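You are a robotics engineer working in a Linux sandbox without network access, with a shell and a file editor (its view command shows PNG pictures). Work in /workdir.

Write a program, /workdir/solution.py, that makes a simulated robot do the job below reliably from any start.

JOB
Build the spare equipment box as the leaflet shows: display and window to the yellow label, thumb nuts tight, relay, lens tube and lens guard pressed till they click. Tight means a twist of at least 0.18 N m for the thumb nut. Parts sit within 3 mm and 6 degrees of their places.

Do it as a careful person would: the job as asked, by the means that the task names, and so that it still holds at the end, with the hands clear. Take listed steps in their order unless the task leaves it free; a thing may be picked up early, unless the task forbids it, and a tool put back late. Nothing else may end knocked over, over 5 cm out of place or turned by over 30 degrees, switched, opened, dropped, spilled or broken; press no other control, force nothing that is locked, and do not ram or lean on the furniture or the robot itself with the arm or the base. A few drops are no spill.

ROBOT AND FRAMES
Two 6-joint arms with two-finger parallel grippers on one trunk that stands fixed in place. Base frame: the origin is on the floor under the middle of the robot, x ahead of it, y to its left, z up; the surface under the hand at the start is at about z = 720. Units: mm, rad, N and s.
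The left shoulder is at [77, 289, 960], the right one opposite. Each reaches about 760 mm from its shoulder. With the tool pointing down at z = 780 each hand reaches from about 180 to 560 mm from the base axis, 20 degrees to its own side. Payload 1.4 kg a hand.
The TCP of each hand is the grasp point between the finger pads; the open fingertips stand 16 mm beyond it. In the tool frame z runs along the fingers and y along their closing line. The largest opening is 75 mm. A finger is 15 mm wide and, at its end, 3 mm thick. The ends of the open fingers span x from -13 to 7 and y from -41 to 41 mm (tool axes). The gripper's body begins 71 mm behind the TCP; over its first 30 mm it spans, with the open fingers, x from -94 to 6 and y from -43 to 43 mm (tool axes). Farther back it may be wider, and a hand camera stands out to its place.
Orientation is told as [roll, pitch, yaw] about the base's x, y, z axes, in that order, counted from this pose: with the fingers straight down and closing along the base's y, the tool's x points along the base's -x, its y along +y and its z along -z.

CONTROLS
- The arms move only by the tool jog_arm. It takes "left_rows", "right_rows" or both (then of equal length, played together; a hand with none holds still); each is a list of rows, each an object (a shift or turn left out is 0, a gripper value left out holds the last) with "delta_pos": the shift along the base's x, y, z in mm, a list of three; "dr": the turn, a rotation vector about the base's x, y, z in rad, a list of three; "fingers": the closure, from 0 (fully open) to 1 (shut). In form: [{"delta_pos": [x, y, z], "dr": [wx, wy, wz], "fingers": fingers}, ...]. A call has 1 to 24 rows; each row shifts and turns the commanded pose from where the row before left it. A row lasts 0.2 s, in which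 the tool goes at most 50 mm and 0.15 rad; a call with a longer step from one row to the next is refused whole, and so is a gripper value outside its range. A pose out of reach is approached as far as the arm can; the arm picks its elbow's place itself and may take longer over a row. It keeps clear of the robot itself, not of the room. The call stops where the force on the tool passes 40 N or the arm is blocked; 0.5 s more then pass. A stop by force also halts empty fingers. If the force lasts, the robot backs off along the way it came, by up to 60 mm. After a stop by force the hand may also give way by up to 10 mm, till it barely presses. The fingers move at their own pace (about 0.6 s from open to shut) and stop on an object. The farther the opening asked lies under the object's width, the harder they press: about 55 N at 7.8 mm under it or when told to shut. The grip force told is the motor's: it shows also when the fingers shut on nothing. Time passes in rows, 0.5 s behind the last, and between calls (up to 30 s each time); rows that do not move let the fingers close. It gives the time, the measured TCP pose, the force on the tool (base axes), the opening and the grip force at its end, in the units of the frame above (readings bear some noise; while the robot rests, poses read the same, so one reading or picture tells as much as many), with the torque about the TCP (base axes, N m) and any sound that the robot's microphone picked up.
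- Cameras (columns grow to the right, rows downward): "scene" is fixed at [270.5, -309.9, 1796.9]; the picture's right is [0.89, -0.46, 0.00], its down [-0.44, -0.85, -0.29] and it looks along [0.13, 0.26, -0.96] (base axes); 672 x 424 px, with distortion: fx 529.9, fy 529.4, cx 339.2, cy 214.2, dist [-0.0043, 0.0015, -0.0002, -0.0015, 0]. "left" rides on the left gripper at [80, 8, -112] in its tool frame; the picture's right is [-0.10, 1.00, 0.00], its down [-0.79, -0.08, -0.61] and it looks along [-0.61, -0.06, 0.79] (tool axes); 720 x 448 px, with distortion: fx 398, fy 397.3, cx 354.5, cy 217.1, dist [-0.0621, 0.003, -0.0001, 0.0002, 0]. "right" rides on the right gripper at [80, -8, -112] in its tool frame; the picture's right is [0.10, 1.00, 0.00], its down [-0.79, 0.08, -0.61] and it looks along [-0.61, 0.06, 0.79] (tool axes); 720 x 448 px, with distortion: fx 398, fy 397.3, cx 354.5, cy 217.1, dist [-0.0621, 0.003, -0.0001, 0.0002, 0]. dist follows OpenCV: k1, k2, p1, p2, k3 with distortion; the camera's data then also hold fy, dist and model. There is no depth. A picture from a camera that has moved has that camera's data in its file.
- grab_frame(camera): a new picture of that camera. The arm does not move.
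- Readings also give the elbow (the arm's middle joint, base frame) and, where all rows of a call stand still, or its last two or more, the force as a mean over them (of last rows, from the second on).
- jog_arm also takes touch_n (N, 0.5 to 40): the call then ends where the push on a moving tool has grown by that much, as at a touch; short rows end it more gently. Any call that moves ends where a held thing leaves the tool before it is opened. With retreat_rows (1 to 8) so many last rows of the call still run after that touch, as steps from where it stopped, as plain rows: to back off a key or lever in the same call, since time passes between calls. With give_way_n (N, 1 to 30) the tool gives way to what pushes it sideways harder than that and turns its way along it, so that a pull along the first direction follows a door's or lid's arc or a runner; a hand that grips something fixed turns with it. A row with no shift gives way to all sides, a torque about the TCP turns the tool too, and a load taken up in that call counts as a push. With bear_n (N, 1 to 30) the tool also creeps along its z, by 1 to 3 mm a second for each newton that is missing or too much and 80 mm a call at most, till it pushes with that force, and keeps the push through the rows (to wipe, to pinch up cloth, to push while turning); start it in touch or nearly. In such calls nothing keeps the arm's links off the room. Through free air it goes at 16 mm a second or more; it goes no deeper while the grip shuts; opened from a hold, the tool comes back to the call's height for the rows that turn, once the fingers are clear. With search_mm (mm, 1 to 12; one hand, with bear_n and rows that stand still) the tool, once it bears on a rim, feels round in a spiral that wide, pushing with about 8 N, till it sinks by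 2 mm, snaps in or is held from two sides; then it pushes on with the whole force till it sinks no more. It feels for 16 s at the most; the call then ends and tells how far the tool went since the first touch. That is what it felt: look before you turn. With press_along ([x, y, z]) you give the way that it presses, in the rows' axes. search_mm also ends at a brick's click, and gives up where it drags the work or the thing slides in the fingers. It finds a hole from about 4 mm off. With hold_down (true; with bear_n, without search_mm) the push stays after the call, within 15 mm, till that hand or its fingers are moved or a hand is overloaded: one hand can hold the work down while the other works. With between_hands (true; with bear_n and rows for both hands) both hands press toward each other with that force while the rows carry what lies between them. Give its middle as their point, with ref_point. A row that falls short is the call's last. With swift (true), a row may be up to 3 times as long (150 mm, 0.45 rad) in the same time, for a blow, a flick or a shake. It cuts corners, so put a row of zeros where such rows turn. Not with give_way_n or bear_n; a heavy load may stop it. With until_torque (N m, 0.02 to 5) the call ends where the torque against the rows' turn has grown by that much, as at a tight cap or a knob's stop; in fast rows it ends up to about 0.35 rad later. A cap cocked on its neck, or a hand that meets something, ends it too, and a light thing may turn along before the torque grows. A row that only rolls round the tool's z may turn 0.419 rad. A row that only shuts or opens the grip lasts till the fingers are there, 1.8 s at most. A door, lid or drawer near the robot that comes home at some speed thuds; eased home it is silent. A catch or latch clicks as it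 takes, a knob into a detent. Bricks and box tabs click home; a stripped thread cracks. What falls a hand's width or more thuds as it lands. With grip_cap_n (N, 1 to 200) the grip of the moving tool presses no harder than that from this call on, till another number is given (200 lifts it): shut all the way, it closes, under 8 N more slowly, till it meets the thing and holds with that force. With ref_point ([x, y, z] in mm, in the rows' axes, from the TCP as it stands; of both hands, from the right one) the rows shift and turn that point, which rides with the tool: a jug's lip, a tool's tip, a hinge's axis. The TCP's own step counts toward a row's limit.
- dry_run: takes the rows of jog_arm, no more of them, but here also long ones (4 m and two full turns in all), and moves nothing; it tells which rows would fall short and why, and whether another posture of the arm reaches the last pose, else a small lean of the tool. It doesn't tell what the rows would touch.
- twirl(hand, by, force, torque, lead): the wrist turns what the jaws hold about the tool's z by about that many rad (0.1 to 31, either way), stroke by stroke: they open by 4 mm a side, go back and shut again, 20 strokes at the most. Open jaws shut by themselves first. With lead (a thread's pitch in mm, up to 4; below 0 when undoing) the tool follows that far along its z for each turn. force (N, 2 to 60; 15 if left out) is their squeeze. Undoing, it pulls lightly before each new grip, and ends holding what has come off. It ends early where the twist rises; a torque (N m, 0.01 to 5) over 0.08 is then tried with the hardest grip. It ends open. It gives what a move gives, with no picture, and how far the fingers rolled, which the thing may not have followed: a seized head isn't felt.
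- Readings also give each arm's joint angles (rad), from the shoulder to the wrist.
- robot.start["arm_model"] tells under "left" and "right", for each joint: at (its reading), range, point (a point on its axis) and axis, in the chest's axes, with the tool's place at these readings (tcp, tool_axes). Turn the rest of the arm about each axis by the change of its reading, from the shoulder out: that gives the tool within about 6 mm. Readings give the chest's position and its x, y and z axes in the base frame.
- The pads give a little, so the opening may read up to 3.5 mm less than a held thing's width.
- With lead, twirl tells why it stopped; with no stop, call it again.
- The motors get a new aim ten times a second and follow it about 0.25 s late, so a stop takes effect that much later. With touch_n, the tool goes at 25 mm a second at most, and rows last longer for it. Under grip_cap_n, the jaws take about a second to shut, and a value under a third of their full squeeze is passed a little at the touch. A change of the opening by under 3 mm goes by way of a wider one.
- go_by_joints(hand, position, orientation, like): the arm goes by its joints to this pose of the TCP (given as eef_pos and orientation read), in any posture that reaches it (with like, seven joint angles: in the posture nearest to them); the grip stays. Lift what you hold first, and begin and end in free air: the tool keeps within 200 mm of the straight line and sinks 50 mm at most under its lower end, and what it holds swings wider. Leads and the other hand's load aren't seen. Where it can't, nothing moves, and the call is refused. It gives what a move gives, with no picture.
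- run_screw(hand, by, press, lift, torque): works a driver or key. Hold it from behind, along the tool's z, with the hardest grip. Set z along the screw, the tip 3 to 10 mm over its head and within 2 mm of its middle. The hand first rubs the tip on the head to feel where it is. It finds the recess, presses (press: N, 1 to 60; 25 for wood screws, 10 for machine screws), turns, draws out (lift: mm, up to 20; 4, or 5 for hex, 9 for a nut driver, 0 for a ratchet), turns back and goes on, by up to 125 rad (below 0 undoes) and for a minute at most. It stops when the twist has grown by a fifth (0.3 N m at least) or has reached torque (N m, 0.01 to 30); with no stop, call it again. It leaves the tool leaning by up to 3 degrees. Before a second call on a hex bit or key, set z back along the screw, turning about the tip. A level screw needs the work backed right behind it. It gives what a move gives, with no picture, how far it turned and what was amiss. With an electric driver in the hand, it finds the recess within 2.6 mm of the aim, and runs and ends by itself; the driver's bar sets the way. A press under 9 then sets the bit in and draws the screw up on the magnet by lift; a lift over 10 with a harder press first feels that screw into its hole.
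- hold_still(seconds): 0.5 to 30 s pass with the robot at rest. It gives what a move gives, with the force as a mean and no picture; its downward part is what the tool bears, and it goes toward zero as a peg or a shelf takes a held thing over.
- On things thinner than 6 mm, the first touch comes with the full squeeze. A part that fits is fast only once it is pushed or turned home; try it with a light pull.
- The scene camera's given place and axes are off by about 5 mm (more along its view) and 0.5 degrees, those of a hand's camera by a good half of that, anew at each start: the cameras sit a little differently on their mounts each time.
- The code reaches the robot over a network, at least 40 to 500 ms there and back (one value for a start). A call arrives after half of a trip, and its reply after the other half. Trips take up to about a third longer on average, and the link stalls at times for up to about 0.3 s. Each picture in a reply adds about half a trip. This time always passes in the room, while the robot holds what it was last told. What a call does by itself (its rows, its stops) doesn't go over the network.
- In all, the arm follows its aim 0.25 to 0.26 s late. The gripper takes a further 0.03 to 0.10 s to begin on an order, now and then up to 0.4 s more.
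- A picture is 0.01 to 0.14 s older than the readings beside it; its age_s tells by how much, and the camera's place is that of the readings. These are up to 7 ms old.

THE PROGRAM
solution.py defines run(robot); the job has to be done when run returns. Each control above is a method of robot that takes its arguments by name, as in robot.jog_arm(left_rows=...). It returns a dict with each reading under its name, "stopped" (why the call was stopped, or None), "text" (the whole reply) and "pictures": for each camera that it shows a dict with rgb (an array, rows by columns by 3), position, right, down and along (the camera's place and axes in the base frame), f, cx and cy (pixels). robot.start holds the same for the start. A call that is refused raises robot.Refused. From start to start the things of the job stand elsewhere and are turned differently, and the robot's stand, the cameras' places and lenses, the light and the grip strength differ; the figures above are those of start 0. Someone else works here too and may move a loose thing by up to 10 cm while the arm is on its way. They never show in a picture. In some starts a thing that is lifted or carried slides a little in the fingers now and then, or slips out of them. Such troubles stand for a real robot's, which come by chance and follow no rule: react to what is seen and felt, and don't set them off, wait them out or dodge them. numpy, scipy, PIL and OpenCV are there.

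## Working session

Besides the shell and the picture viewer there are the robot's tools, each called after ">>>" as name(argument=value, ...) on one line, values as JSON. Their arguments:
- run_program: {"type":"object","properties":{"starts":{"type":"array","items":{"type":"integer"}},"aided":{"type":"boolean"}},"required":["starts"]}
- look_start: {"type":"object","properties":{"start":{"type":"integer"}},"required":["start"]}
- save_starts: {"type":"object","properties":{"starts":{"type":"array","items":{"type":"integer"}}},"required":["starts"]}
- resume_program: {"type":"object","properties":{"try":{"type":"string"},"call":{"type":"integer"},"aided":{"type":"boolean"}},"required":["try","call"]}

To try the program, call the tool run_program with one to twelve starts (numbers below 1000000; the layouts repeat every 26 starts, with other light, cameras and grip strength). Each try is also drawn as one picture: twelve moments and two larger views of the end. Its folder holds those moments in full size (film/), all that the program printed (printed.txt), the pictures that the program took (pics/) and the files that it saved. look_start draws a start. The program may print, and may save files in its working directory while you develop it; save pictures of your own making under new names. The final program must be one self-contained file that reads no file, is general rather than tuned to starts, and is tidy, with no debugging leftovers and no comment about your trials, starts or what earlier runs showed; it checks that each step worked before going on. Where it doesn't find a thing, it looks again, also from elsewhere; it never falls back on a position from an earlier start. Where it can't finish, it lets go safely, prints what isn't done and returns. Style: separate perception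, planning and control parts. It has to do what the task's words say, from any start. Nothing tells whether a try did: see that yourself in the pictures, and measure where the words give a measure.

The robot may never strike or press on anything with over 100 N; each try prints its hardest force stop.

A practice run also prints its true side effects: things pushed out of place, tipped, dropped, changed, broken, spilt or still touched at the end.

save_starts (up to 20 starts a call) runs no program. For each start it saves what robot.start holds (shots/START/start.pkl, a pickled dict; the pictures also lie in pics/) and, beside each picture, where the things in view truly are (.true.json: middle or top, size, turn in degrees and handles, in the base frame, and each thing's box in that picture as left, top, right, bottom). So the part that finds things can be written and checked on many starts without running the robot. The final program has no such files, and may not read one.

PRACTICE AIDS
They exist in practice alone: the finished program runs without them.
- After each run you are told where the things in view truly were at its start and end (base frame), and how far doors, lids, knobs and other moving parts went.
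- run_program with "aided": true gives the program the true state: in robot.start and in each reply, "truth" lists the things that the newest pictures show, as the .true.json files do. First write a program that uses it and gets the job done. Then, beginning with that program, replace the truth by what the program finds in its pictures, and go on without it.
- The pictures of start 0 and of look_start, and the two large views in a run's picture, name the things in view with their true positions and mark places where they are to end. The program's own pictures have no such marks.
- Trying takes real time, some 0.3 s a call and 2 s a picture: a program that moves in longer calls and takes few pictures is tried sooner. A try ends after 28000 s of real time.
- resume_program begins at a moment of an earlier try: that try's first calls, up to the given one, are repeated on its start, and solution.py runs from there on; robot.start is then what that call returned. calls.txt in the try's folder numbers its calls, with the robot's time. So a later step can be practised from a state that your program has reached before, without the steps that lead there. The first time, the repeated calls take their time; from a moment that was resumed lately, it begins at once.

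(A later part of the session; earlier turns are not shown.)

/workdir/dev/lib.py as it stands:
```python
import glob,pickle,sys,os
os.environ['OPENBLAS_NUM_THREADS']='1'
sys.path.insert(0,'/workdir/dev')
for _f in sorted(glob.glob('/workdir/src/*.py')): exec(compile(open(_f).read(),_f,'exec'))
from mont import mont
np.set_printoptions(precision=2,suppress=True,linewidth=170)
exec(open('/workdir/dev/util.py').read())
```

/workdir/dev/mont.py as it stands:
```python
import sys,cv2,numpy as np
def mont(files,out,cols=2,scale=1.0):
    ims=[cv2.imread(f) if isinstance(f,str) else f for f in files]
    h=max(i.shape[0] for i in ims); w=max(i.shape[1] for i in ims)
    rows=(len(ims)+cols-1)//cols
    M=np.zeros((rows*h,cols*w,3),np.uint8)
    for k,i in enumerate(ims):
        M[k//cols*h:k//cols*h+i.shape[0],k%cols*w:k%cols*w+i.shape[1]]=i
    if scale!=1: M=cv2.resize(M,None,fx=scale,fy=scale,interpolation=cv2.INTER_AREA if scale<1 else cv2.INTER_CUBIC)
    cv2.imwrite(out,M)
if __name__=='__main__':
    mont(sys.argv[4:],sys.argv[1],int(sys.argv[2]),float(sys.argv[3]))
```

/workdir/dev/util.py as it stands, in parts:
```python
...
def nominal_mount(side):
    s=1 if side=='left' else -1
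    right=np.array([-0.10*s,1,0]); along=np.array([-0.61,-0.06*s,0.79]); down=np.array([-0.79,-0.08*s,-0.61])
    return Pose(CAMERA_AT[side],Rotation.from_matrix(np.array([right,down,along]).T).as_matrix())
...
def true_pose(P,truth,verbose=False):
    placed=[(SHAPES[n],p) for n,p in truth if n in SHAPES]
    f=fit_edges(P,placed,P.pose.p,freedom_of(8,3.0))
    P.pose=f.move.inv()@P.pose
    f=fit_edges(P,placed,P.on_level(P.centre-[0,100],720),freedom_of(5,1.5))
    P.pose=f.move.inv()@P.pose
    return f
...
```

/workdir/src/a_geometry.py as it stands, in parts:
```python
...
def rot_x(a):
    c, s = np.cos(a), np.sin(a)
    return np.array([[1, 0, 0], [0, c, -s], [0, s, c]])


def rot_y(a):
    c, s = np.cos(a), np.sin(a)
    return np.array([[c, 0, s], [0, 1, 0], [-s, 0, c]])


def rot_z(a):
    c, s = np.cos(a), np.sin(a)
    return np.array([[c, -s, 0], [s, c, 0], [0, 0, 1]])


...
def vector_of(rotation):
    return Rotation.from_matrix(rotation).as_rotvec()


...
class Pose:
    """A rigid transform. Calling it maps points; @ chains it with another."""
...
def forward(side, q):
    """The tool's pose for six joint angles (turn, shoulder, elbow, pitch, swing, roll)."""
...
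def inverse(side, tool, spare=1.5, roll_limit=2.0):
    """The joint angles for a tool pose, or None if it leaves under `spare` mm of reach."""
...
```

View /workdir/view/m.png

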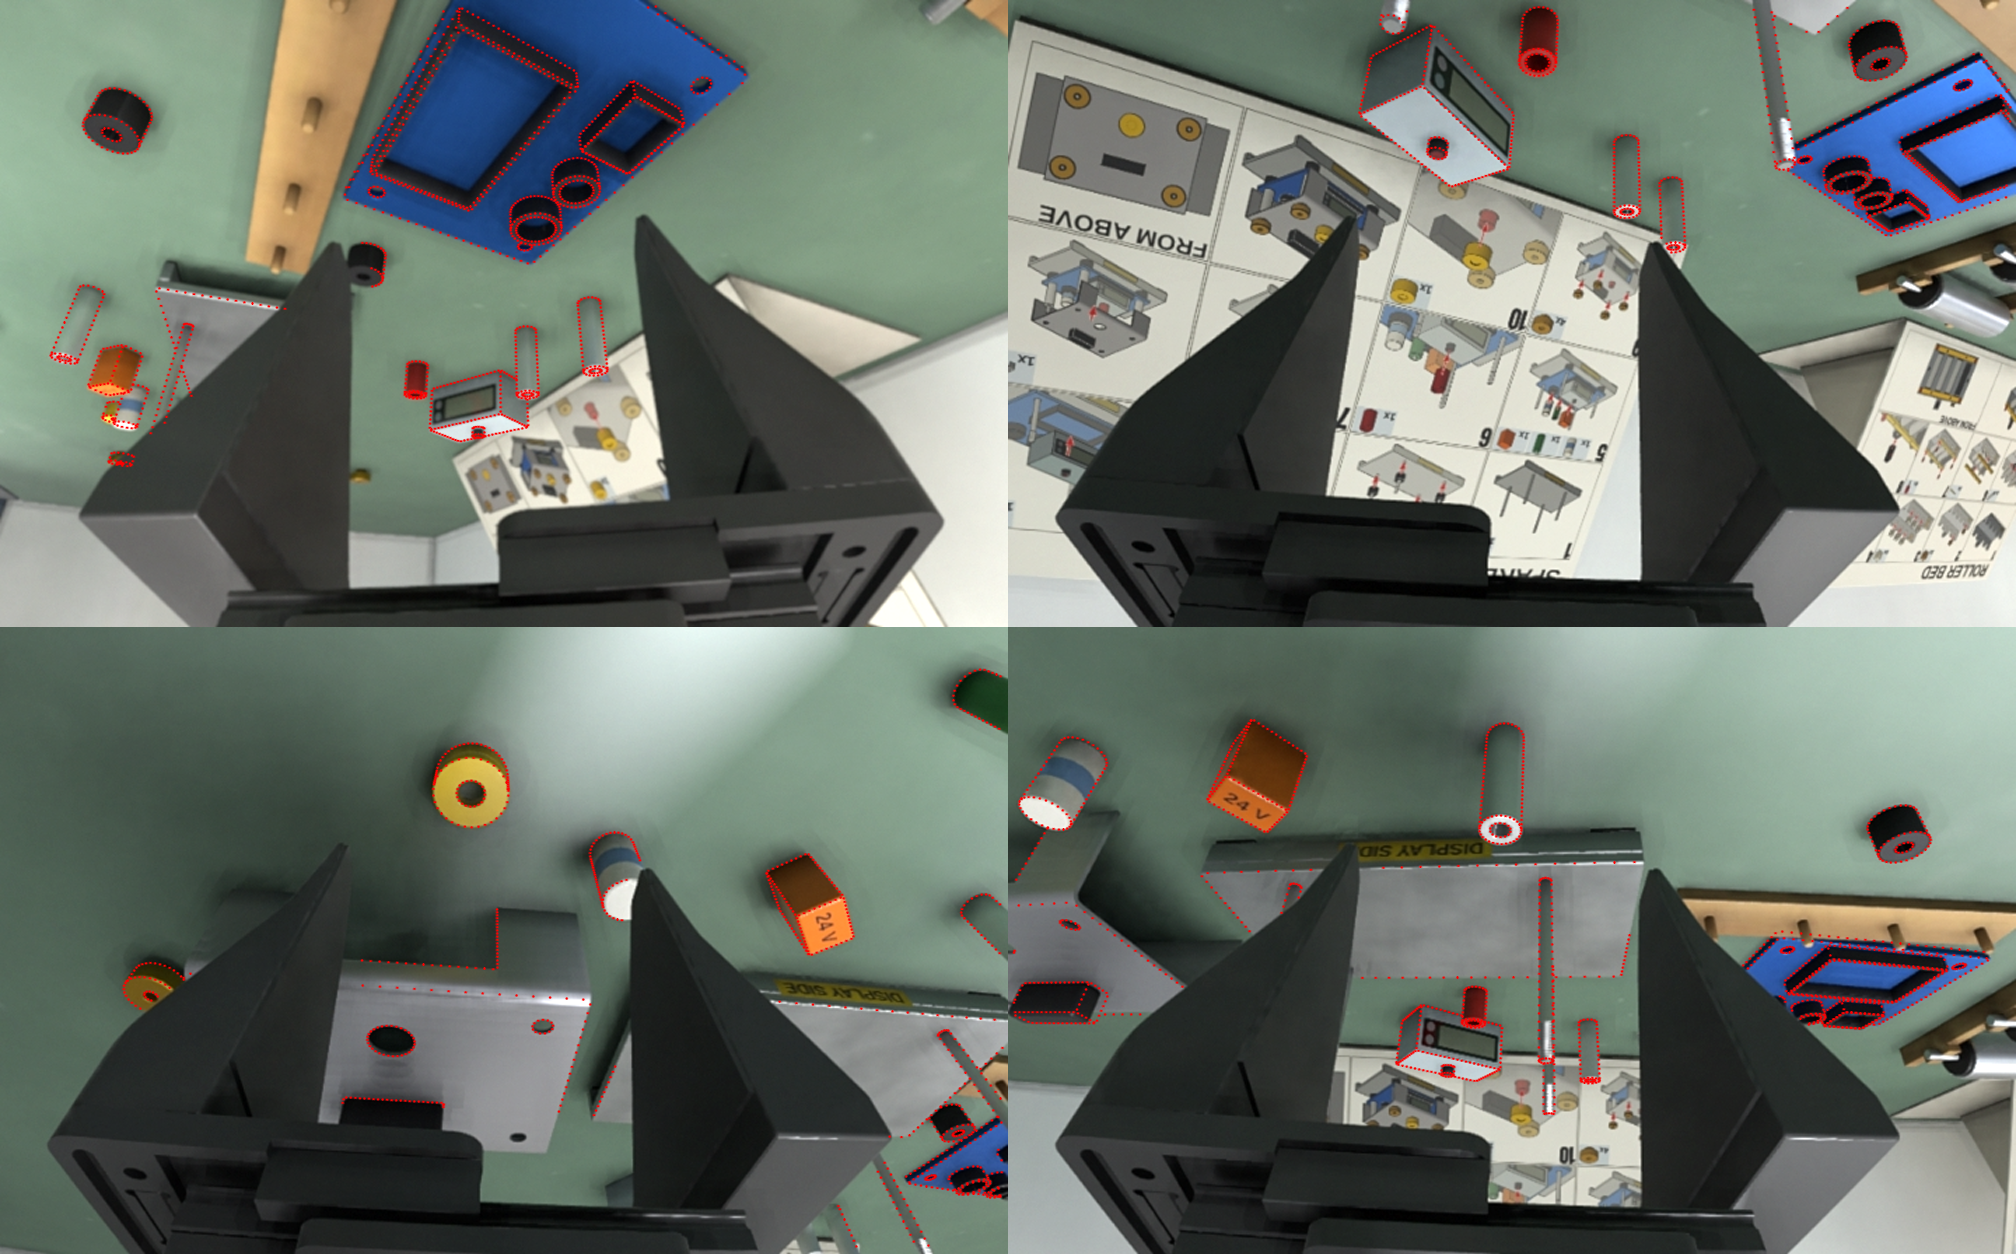

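```bash
cd /workdir
cat > dev/kin.py <<'E'
exec(open('/workdir/dev/lib.py').read())
PAR,S=pickle.load(open('dev/dims.pkl','rb'))
def frames(side,q):
    A=rot_z(q[0]); P=[ARM_BASE[side]]; X=[UP]
    p=P[0]+A@[SHOULDER,0,0]; P.append(p); X.append(A[:,1])
    p=p+A@rot_y(q[1])@[0,0,UPPER_ARM]; P.append(p); X.append(A[:,1])
    p=p+A@rot_y(q[1]+q[2])@FOREARM; P.append(p); X.append(A[:,1])
    B=A@rot_y(q[1]+q[2]+q[3]); p=p+B@[0,0,WRIST]; P.append(p); X.append(B[:,0])
    P.append(p); X.append(B@rot_x(q[4])[:,2])
    return np.array(P),np.array(X)
def torques(side,q):
    P,X=frames(side,q); T=forward(side,q)
    M=[(1.2,(P[1]+P[2])/2,1),(1.0,(P[2]+P[3])/2,2),(0.45,(P[3]+P[4])/2,3),(0.4,P[4],4),(0.7,T([-44,0,-90]),5)]
    return np.array([sum(np.cross(c-P[i],-9.81*m*UP)@X[i] for m,c,j in M if j>=i)/1000 for i in range(6)])
if __name__=='__main__':
  for T,Ps in S[:2]:
    for side in SIDES:
      for c,rp,rR,tp,tR in Ps[:34]:
        if c!=side: continue
        M=nominal_mount(side).inv(); a=Pose(rp,rR)@M; b=Pose(tp,tR)@M
        qa=inverse(side,a,0,3); 
        if qa is None: continue
        P,X=frames(side,qa); J=np.vstack([np.cross(X,a.p-P).T,X.T]); e=np.r_[b.p-a.p,vector_of(b.R@a.R.T)]
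        print(side[0],qa,'dq',np.degrees(np.linalg.solve(J,e)).round(1),'tau',torques(side,qa)[1:].round(1),'dp',e[:3].round(1))
      print()
E
python3 dev/kin.py | awk 'NR<=12 || (NR>13 && NR<38)'
```

```text
l [0.6  0.   1.82 1.32 0.   0.  ] dq [ 0.   3.9 -2.5  1.7  1.5  2. ] tau [ 5.1  5.1  0.  -0.   0. ] dp [ 5.6  0.6 -3.7]
l [-0.1  -0.11  1.93  1.32  0.01 -0.01] dq [ 1.6  3.6 -2.8  2.3  1.1  3.2] tau [ 4.2  5.1  0.  -0.   0. ] dp [3.8 4.5 0.9]
l [-0.79  0.01  1.82  1.31  0.    0.  ] dq [ 1.8  2.5 -0.7  1.1  0.4  3.4] tau [ 5.1  5.1  0.  -0.  -0. ] dp [ 5.5  6.7 -5.8]
l [-0.85  0.69  0.97  1.47  0.   -0.45] dq [ 1.5  3.3 -3.4  3.3  0.1  3. ] tau [10.2  5.   0.  -0.   0. ] dp [ 7.4  9.9 -7.2]
l [-0.    0.6   1.36  1.19 -0.    1.09] dq [ 0.3  3.4 -3.9  3.   1.3  2. ] tau [ 9.6  5.  -0.   0.   0. ] dp [ 3.7 -1.1 -6.6]
l [-0.62  0.47  1.56  1.12  0.    1.38] dq [ 0.4  2.4 -1.7  2.1  0.6  2.3] tau [ 8.7  4.9 -0.  -0.   0. ] dp [ 0.3  1.7 -7.7]
l [-0.49  0.49  1.53  1.12  0.   -1.28] dq [ 1.8  2.1 -1.4  2.4  0.9  3.8] tau [ 8.8  5.   0.  -0.  -0. ] dp [-0.6 12.1 -5.9]
l [-0.6   0.48  1.71  0.95  0.    0.  ] dq [ 1.7  3.1 -2.8  2.6  0.4  3.2] tau [ 8.5  4.7 -0.  -0.   0. ] dp [ 6.1  9.1 -5.5]
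l [-0.5   0.72  1.25  1.46  0.    0.  ] dq [ 1.3  2.9 -2.9  2.3  0.4  2.8] tau [ 9.9  4.6 -0.4 -0.  -0. ] dp [ 5.2  6.9 -4.5]

r [-0.6   0.01  1.82  1.31 -0.    0.  ] dq [-1.1 -8.3  0.8  2.5 -0.1 -4.7] tau [ 5.2  5.1 -0.   0.   0. ] dp [-18.    2.7  29.9]
r [ 0.09 -0.1   1.93  1.32 -0.   -0.01] dq [ 1.1 -5.3  2.3 -0.5 -0.1 -0.3] tau [ 4.2  5.1  0.   0.  -0. ] dp [-10.    3.1   7.9]
r [ 0.85  0.71  0.95  1.48 -0.    0.45] dq [ 0.6 -1.1  2.8 -3.2  0.4 -1.2] tau [10.3  5.   0.   0.   0. ] dp [ 0.2  3.6 -5.5]
r [-0.    0.61  1.35  1.19  0.   -1.1 ] dq [ 0.3 -1.1  2.1 -2.2 -0.5 -1.4] tau [ 9.7  5.  -0.  -0.  -0. ] dp [ 1.   3.  -2.6]
r [ 0.61  0.48  1.56  1.11 -0.   -1.38] dq [ 1.  -0.8  2.  -2.2 -0.1 -0.9] tau [ 8.7  4.9 -0.   0.   0. ] dp [-2.9  6.2 -3.5]
r [0.49 0.49 1.53 1.12 0.   1.28] dq [ 0.3 -0.8  1.8 -2.4  0.3 -1.6] tau [ 8.8  5.  -0.  -0.   0. ] dp [-0.3  1.2 -3.2]
r [ 0.6   0.48  1.72  0.95 -0.    0.  ] dq [ 0.6 -0.1  0.8 -2.   0.1 -1.1] tau [ 8.4  4.7 -0.   0.  -0. ] dp [ 1.6  3.8 -3.9]
r [ 0.5   0.65  1.37  0.72 -0.   -0.  ] dq [ 0.6 -0.2  0.7 -1.4  0.2 -1.5] tau [10.5  5.5  0.6  0.  -0. ] dp [ 1.1  4.2 -0.4]
r [ 0.5   0.72  1.25  1.47  0.   -0.  ] dq [ 0.4 -0.9  2.2 -3.1 -0.2 -1.3] tau [10.   4.6 -0.4 -0.  -0. ] dp [ 1.8  2.9 -6.7]
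r [ 0.74  0.75  1.27  1.05 -0.06 -0.65] dq [ 1.  -0.2  1.2 -2.   0.3 -1. ] tau [10.6  5.1  0.1  0.   0. ] dp [-1.4  6.4 -3.7]
r [0.55 0.67 1.63 0.84 0.   0.01] dq [ 0.6 -0.1  0.9 -2.   0.  -1.3] tau [ 9.5  4.5  0.  -0.   0. ] dp [ 1.4  4.1 -3.6]
r [ 0.46  0.41  2.06  0.48 -0.29 -0.96] dq [ 1.  -0.4  1.  -1.9  0.2 -1.1] tau [ 7.6  4.3  0.3  0.1 -0. ] dp [-0.1  5.6 -1. ]
r [ 0.42  0.92  1.17  1.05 -0.    0.  ] dq [ 0.4 -0.5  1.4 -2.3 -0.1 -1.6] tau [11.4  4.9  0.   0.  -0. ] dp [ 2.   3.3 -3.3]
r [ 0.34  0.62  1.71  0.6  -0.29 -0.94] dq [ 0.8 -0.6  1.4 -2.1  0.  -1.3] tau [ 9.4  4.7  0.3  0.1 -0. ] dp [ 0.2  5.3 -1.2]
r [ 0.09  0.73  1.54  0.87  0.   -0.  ] dq [ 0.1 -0.4  1.2 -2.2 -0.4 -1.7] tau [10.   4.6  0.  -0.  -0. ] dp [ 2.8  1.2 -2.9]
r [ 0.01  0.47  1.99  0.49 -0.28 -0.95] dq [ 0.6 -0.6  1.2 -1.8 -0.3 -1.3] tau [8.  4.3 0.3 0.1 0. ] dp [ 1.9  3.9 -0.2]
r [ 0.22  0.85  1.31  0.99 -0.    0.  ] dq [ 0.3 -0.5  1.5 -2.3 -0.3 -1.7] tau [10.9  4.8 -0.   0.  -0. ] dp [ 2.5  2.1 -3.1]
r [ 0.14  0.56  1.82  0.57 -0.29 -0.94] dq [ 0.7 -0.6  1.3 -2.  -0.1 -1.3] tau [ 8.9  4.6  0.3  0.1 -0. ] dp [ 1.5  4.6 -0.5]
r [-0.11  0.27  2.31  0.57 -0.   -0.  ] dq [-0.3 -0.4  1.6 -3.2 -1.  -2.3] tau [5.8 3.7 0.  0.  0. ] dp [ 3.2 -0.5 -4.8]
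r [-0.26  0.    2.62  0.34 -0.3  -1.02] dq [ 0.7 -1.3  1.7 -2.3 -0.3 -1.2] tau [ 3.8  3.7  0.3  0.2 -0. ] dp [ 2.2  2.7 -0.4]
r [ 0.78  1.01  1.02  1.11 -0.01 -0.  ] dq [ 0.6 -0.   1.1 -2.2  0.1 -1.4] tau [11.9  5.   0.   0.   0. ] dp [ 0.3  4.9 -5.4]
r [0.84 0.66 1.68 0.55 0.23 0.73] dq [ 0.2  0.3  0.5 -1.7  0.3 -1.8] tau [ 9.7  4.8  0.4 -0.1  0. ] dp [ 2.1  1.5 -3.4]
r [0.59 1.14 0.7  1.3  0.   0.01] dq [ 0.4 -0.9  2.7 -2.9  0.2 -1.4] tau [12.5  5.1 -0.  -0.   0. ] dp [ 1.4  2.6 -5. ]
r [0.65 0.7  1.54 0.65 0.23 0.73] dq [ 0.   0.   0.7 -1.8  0.  -1.9] tau [10.2  5.   0.4 -0.1  0. ] dp [ 2.3  0.5 -2.6]

l [ 0.6   0.01  1.82  1.32  0.   -0.01] dq [ 2.8  2.7 -3.   0.9  3.7 -0.6] tau [ 5.1  5.1 -0.  -0.  -0. ] dp [8.5 5.5 1.5]
```

```bash
cd /workdir && ls -la . src dev runs && wc -l src/* dev/*.py
```

```text
.:
total 48
drwxr-xr-x  9 agent agent 4096 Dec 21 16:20 .
drwxr-xr-x 22 root  root  4096 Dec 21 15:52 ..
drwxr-xr-x  2 agent agent 4096 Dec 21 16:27 dev
drwxr-xr-x  2 agent agent 4096 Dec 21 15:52 pics
drwxr-xr-x 11 agent agent 4096 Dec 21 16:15 runs
drwxr-xr-x 28 agent agent 4096 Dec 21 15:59 shots
-rw-r--r--  1 agent agent 5712 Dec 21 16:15 solution.py
drwxr-xr-x  2 agent agent 4096 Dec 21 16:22 src
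drwxr-xr-x  3 agent agent 4096 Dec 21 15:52 start0
drwxr-xr-x  2 agent agent 4096 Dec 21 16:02 view

dev:
total 120
drwxr-xr-x 2 agent agent  4096 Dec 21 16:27 .
drwxr-xr-x 9 agent agent  4096 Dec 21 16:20 ..
-rw-r--r-- 1 agent agent  4368 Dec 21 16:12 base0.py
-rw-r--r-- 1 agent agent 54347 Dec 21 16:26 dims.pkl
-rw-r--r-- 1 agent agent  6241 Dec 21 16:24 dims.py
-rw-r--r-- 1 agent agent   705 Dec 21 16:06 k0.py
-rw-r--r-- 1 agent agent  1307 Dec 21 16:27 kin.py
-rw-r--r-- 1 agent agent   821 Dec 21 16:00 lay.py
-rw-r--r-- 1 agent agent  1535 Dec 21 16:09 lay2.py
-rw-r--r-- 1 agent agent   315 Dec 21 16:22 lib.py
-rw-r--r-- 1 agent agent   615 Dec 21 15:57 mont.py
-rw-r--r-- 1 agent agent  1328 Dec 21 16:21 t1.py
-rw-r--r-- 1 agent agent   572 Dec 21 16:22 t2.py
-rw-r--r-- 1 agent agent   599 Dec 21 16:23 t3.py
-rw-r--r-- 1 agent agent  2466 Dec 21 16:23 util.py

runs:
total 44
drwxr-xr-x 11 agent agent 4096 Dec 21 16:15 .
drwxr-xr-x  9 agent agent 4096 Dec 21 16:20 ..
drwxr-xr-x  3 agent agent 4096 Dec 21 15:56 002_start1
drwxr-xr-x  4 agent agent 4096 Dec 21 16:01 004_start0
drwxr-xr-x  4 agent agent 4096 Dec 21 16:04 005_start0
drwxr-xr-x  4 agent agent 4096 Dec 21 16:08 006_start0
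drwxr-xr-x  4 agent agent 4096 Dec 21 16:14 007_start0
drwxr-xr-x  4 agent agent 4096 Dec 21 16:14 007_start13
drwxr-xr-x  4 agent agent 4096 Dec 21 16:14 007_start19
drwxr-xr-x  4 agent agent 4096 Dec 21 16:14 007_start7
drwxr-xr-x  4 agent agent 4096 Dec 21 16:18 008_start13

src:
total 44
drwxr-xr-x 2 agent agent 4096 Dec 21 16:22 .
drwxr-xr-x 9 agent agent 4096 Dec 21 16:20 ..
-rw-r--r-- 1 agent agent 5220 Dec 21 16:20 a_geometry.py
-rw-r--r-- 1 agent agent 5762 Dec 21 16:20 b_shapes.py
-rw-r--r-- 1 agent agent 1528 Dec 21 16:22 c_parts.py
-rw-r--r-- 1 agent agent 2872 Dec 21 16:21 d_view.py
-rw-r--r-- 1 agent agent 8979 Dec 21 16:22 e_fit.py
  158 src/a_geometry.py
  152 src/b_shapes.py
   33 src/c_parts.py
   62 src/d_view.py
  179 src/e_fit.py
   73 dev/base0.py
   77 dev/dims.py
   16 dev/k0.py
   25 dev/kin.py
   14 dev/lay.py
   30 dev/lay2.py
    7 dev/lib.py
   12 dev/mont.py
   22 dev/t1.py
   11 dev/t2.py
   11 dev/t3.py
   39 dev/util.py
  921 total
```

```bash
cd /workdir && cat src/a_geometry.py src/b_shapes.py src/c_parts.py
```

```text
"""Builds the spare equipment box of the leaflet with two arms and their hand cameras.

The file has four parts: geometry (frames, arm and part models), perception (pictures to poses),
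planning (grasps, free places, paths) and control (arm moves and the steps of the job).
Units are mm, rad, N and s.
"""
import itertools
from dataclasses import dataclass, field

import cv2
import numpy as np
from scipy.optimize import least_squares
from scipy.spatial.transform import Rotation

cv2.setNumThreads(1)

# ======================================================================================
# Geometry: frames
# ======================================================================================

TABLE_Z = 720.0
UP = np.array([0.0, 0.0, 1.0])
TOOL_DOWN = np.diag([-1.0, 1.0, -1.0])


def rot_x(a):
    c, s = np.cos(a), np.sin(a)
    return np.array([[1, 0, 0], [0, c, -s], [0, s, c]])


def rot_y(a):
    c, s = np.cos(a), np.sin(a)
    return np.array([[c, 0, s], [0, 1, 0], [-s, 0, c]])


def rot_z(a):
    c, s = np.cos(a), np.sin(a)
    return np.array([[c, -s, 0], [s, c, 0], [0, 0, 1]])


def rot_of(vector):
    return cv2.Rodrigues(np.asarray(vector, float))[0]


def vector_of(rotation):
    return Rotation.from_matrix(rotation).as_rotvec()


def wrap(angle, period=2 * np.pi):
    return (angle + period / 2) % period - period / 2


def norm(v):
    return float(np.linalg.norm(v))


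def unit(v):
    return v / (np.linalg.norm(v, axis=-1, keepdims=True) + 1e-12)


class Pose:
    """A rigid transform. Calling it maps points; @ chains it with another."""

    def __init__(self, p=(0, 0, 0), R=None):
        self.p = np.array(p, float)
        self.R = np.eye(3) if R is None else np.array(R, float)

    def __call__(self, points):
        return np.asarray(points, float) @ self.R.T + self.p

    def __matmul__(self, other):
        return Pose(self(other.p), self.R @ other.R)

    def inv(self):
        return Pose(-self.p @ self.R, self.R.T)

    def shifted(self, by):
        return Pose(self.p + by, self.R)

    def raised(self, by):
        return Pose(self.p + by * UP, self.R)

    def moved(self, twist, centre):
        """Shifted by twist[:3] and turned by twist[3:] about centre, both in the outer frame."""
        turn = rot_of(twist[3:])
        return Pose(centre + turn @ (self.p - centre) + twist[:3], turn @ self.R)

    @property
    def yaw(self):
        return float(np.arctan2(self.R[1, 0] - self.R[0, 1], self.R[0, 0] + self.R[1, 1]))

    @property
    def lean(self):
        return float(np.arccos(np.clip(self.R[2, 2], -1, 1)))


def upright(x, y, z=TABLE_Z, yaw=0.0):
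    return Pose((x, y, z), rot_z(yaw))


def tool_axes(heading, tilt=0.0):
    """Tool axes with the fingers leaning by tilt towards heading and closing level."""
    return rot_z(heading) @ rot_y(-tilt) @ TOOL_DOWN


# ======================================================================================
# Geometry: the arms
# ======================================================================================

SIDES = ("left", "right")
SIGN = {"left": -1.0, "right": 1.0}
ARM_BASE = {"left": np.array([60.0, 300.0, 960.0]), "right": np.array([60.0, -300.0, 960.0])}
SHOULDER, UPPER_ARM, WRIST = 20.0, 264.0, 74.0
FOREARM = np.array([-60.0, 0.0, 245.0])
WRIST_TO_TCP = np.array([44.0, 0.0, 166.3])


def forward(side, q):
    """The tool's pose for six joint angles (turn, shoulder, elbow, pitch, swing, roll)."""
    turn, pitch = rot_z(q[0]), q[1] + q[2] + q[3]
    R = turn @ rot_y(pitch) @ rot_x(q[4]) @ rot_z(q[5])
    wrist = (np.array([SHOULDER, 0, 0]) + UPPER_ARM * rot_y(q[1])[:, 2] + rot_y(q[1] + q[2]) @ FOREARM
             + WRIST * rot_y(pitch)[:, 2])
    return Pose(ARM_BASE[side] + turn @ wrist + R @ WRIST_TO_TCP, R)


def inverse(side, tool, spare=1.5, roll_limit=2.0):
    """The joint angles for a tool pose, or None if it leaves under `spare` mm of reach."""
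    wrist = tool.p - tool.R @ WRIST_TO_TCP - ARM_BASE[side]
    turn = np.arctan2(wrist[1], wrist[0])
    M = rot_z(-turn) @ tool.R
    swing = -np.arcsin(np.clip(M[1, 2], -1, 1))
    pitch = np.arctan2(M[0, 2], M[2, 2]) % (2 * np.pi)
    roll = np.arctan2(M[1, 0], M[1, 1])
    out = np.hypot(wrist[0], wrist[1]) - SHOULDER - WRIST * np.sin(pitch)
    up = wrist[2] - WRIST * np.cos(pitch)
    span, forearm = np.hypot(out, up), norm(FOREARM)
    if not 130 < span < UPPER_ARM + forearm - spare:
        return None
    bend = np.arccos((span ** 2 - UPPER_ARM ** 2 - forearm ** 2) / (2 * UPPER_ARM * forearm))
    shoulder = np.arctan2(out, up) - np.arctan2(forearm * np.sin(bend), UPPER_ARM + forearm * np.cos(bend))
    elbow = bend + np.arctan2(-FOREARM[0], FOREARM[2])
    q = np.array([turn, shoulder, elbow, pitch - shoulder - elbow, swing, roll])
    if abs(q[3]) > 1.51 or abs(swing) > 1.4 or abs(roll) > roll_limit or shoulder > 2.0:
        return None
    return q


def joints_of(side, reply):
    j, s = reply[side + "_joint angles"], SIGN[side]
    return np.array([s * j[0], j[1], j[3], j[4], s * (j[5] - np.pi / 2), s * j[6]])


def tool_of(side, reply):
    R = Rotation.from_euler("xyz", reply[side + "_orientation"]).as_matrix() @ TOOL_DOWN
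    return Pose(reply[side + "_eef_pos"], R)


# ======================================================================================
# Geometry: shapes and their edges
# ======================================================================================

@dataclass
class Cylinder:
    r: float
    z0: float
    z1: float
    x: float = 0.0
    y: float = 0.0
    rims: str = "top bottom sides"

    def edges(self, eye, step):
        centre = np.array([self.x, self.y, 0.0])
        away = eye[:2] - centre[:2]
        facing = np.arctan2(away[1], away[0])
        half = np.arccos(min(self.r / max(norm(away), 1e-6), 1.0))
        for name, z, seen in (("top", self.z1, eye[2] > self.z1), ("bottom", self.z0, eye[2] < self.z0)):
            if name in self.rims:
                yield arc(centre + z * UP, self.r, facing, np.pi if seen else half, step)
        if "sides" in self.rims:
            for a in (facing - half, facing + half):
                foot = centre + self.r * np.array([np.cos(a), np.sin(a), 0])
                yield line(foot + self.z0 * UP, foot + self.z1 * UP, step)

    def span(self, start, way):
        """Where the rays start + t * way enter and leave."""
        d = start[:2] - (self.x, self.y)
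        a = (way[:, :2] ** 2).sum(1) + 1e-12
        mid = -(way[:, :2] @ d) / a
        square = mid ** 2 - (d @ d - self.r ** 2) / a
        half = np.sqrt(np.maximum(square, 0))
        z = (np.array([self.z0, self.z1]) - start[2]) / (way[:, 2:] + 1e-12)
        return np.maximum(mid - half, z.min(1)), np.minimum(mid + half, z.max(1))

    def distance(self, points):
        out = np.hypot(points[..., 0] - self.x, points[..., 1] - self.y) - self.r
        return signed_length(out, np.maximum(self.z0 - points[..., 2], points[..., 2] - self.z1))

    def bounds(self):
        return (self.x - self.r, self.y - self.r, self.z0), (self.x + self.r, self.y + self.r, self.z1)


@dataclass
class Box:
    low: tuple
    high: tuple
    rims: str = "top bottom sides"

    def edges(self, eye, step):
        ends = np.array([self.low, self.high], float)
        seen = np.array([eye < ends[0], eye > ends[1]])
        for axis, (i, j) in itertools.product(range(3), itertools.product((0, 1), repeat=2)):
            u, v = [k for k in range(3) if k != axis]
            name = "sides" if axis == 2 else "top" if j else "bottom"
            if name in self.rims and (seen[i, u] or seen[j, v]):
                a, b = ends.copy()
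                a[u] = b[u] = ends[i, u]
                a[v] = b[v] = ends[j, v]
                yield line(a, b, step)

    def span(self, start, way):
        t = (np.array([self.low, self.high])[:, None] - start) / (way + 1e-12)
        return t.min(0).max(1), t.max(0).min(1)

    def distance(self, points):
        out = np.maximum(np.array(self.low) - points, points - np.array(self.high))
        return signed_length(out[..., 0], out[..., 1], out[..., 2])

    def bounds(self):
        return self.low, self.high


@dataclass
class Ring:
    """A circle drawn on a level face."""
    r: float
    z: float
    x: float = 0.0
    y: float = 0.0

    def edges(self, eye, step):
        if eye[2] > self.z:
            yield arc(np.array([self.x, self.y, self.z]), self.r, 0.0, np.pi, step)


@dataclass
class Outline:
    """A chain of straight edges drawn on a face."""
    corners: list

    def edges(self, eye, step):
        for a, b in zip(self.corners, self.corners[1:]):
            yield line(np.array(a, float), np.array(b, float), step)


def signed_length(*outside):
    return np.sqrt(sum(np.maximum(o, 0) ** 2 for o in outside)) + np.minimum(np.maximum.reduce(outside), 0)


def line(a, b, step):
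    n = int(np.clip(norm(b - a) / step, 1, 24))
    return a + np.outer((np.arange(n) + 0.5) / n, b - a), np.tile(unit(b - a), (n, 1))


def arc(centre, r, middle, half, step):
    n = int(np.clip(2 * half * r / step, 4 * half, 32) + 1)
    a = middle + half * ((np.arange(n) + 0.5) * 2 / n - 1)
    c, s, o = np.cos(a), np.sin(a), np.zeros(n)
    return centre + r * np.stack([c, s, o], 1), np.stack([-s, c, o], 1)


def centred_box(length, width, z0, z1, x=0.0, y=0.0, rims="top bottom sides"):
    return Box((x - length / 2, y - width / 2, z0), (x + length / 2, y + width / 2, z1), rims)


def rectangle(length, width, z, x=0.0, y=0.0):
    return Outline([(x + i * length / 2, y + j * width / 2, z)
                    for i, j in ((-1, -1), (1, -1), (1, 1), (-1, 1), (-1, -1))])


class Shape:
    """Solids, which hide and block things, and marks, which only show as edges."""

    def __init__(self, solids, marks=()):
        self.solids, self.marks = list(solids), list(marks)
        corners = np.array([c for s in self.solids for c in s.bounds()], float)
        self.low, self.high = corners.min(0), corners.max(0)
        self.middle = (self.low + self.high) / 2
        self.reach = norm(self.high - self.low) / 2
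        self.height = float(self.high[2])

    def edges(self, eye, step):
        """Points and directions of the edges that face the eye, and the number of each one's edge."""
        found = [e for part in self.solids + self.marks for e in part.edges(eye, step)]
        return (np.vstack([e[0] for e in found]), np.vstack([e[1] for e in found]),
                np.repeat(np.arange(len(found)), [len(e[0]) for e in found]))

    def hides(self, eye, points, depth=0.7):
        way = points - eye
        length = np.linalg.norm(way, axis=1)
        hidden = np.zeros(len(points), bool)
        for solid in self.solids:
            enter, leave = solid.span(eye, way)
            hidden |= (np.minimum(leave, 1) - np.maximum(enter, 0)) * length > depth
        return hidden

    def distance(self, points):
        return np.minimum.reduce([s.distance(points) for s in self.solids])


# ======================================================================================
# Geometry: the gripper and the parts
# ======================================================================================

CAMERA_AT = {"left": (80.0, 8.0, -112.0), "right": (80.0, -8.0, -112.0)}
FULL_OPENING = 75.0
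FINGER_TIP = 16.0
# Sections of a finger along the tool's z: z, its far side in x, its thickness.
FINGER = np.array([[16, -6, 2.2], [8, -13, 3.2], [0, -20, 4.3], [-12, -32, 6.7], [-30, -50, 14.7],
                   [-50, -85, 24], [-66, -94, 24]], float)
FINGER_FRONT = 7.0


def finger_pieces(opening):
    """The corners of the convex pieces that make up both fingers, in the tool's frame."""
    for side, (a, b) in itertools.product((-1, 1), zip(FINGER, FINGER[1:])):
        yield np.array([(x, side * (opening / 2 + y), z) for z, far, thick in (a, b)
                        for x in (FINGER_FRONT, far) for y in (0, thick)])


SHAPES = {
    "damper": Shape([Cylinder(10, 0, 15)], [Ring(3.7, 15)]),
    "sleeve": Shape([Cylinder(7, 0, 46)], [Ring(3.6, 46)]),
    "nut": Shape([Cylinder(13, 6, 15), Cylinder(6, 0, 6, rims="")], [Ring(3.2, 15)]),
    "cell": Shape([Cylinder(7, 0, 32), Cylinder(2.6, 32, 33.5, rims="top")]),
    "drier": Shape([Cylinder(9, 0, 34)]),
    "plate": Shape([centred_box(140, 104, 0, 3)]),
    "bracket": Shape([centred_box(200, 105, 0, 14)]),
    "gauge": Shape([centred_box(70, 40, 0, 35), Cylinder(4.5, 35, 43)]),
    "hood": Shape([centred_box(147, 116, 0, 52, rims="top")]),
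}
```

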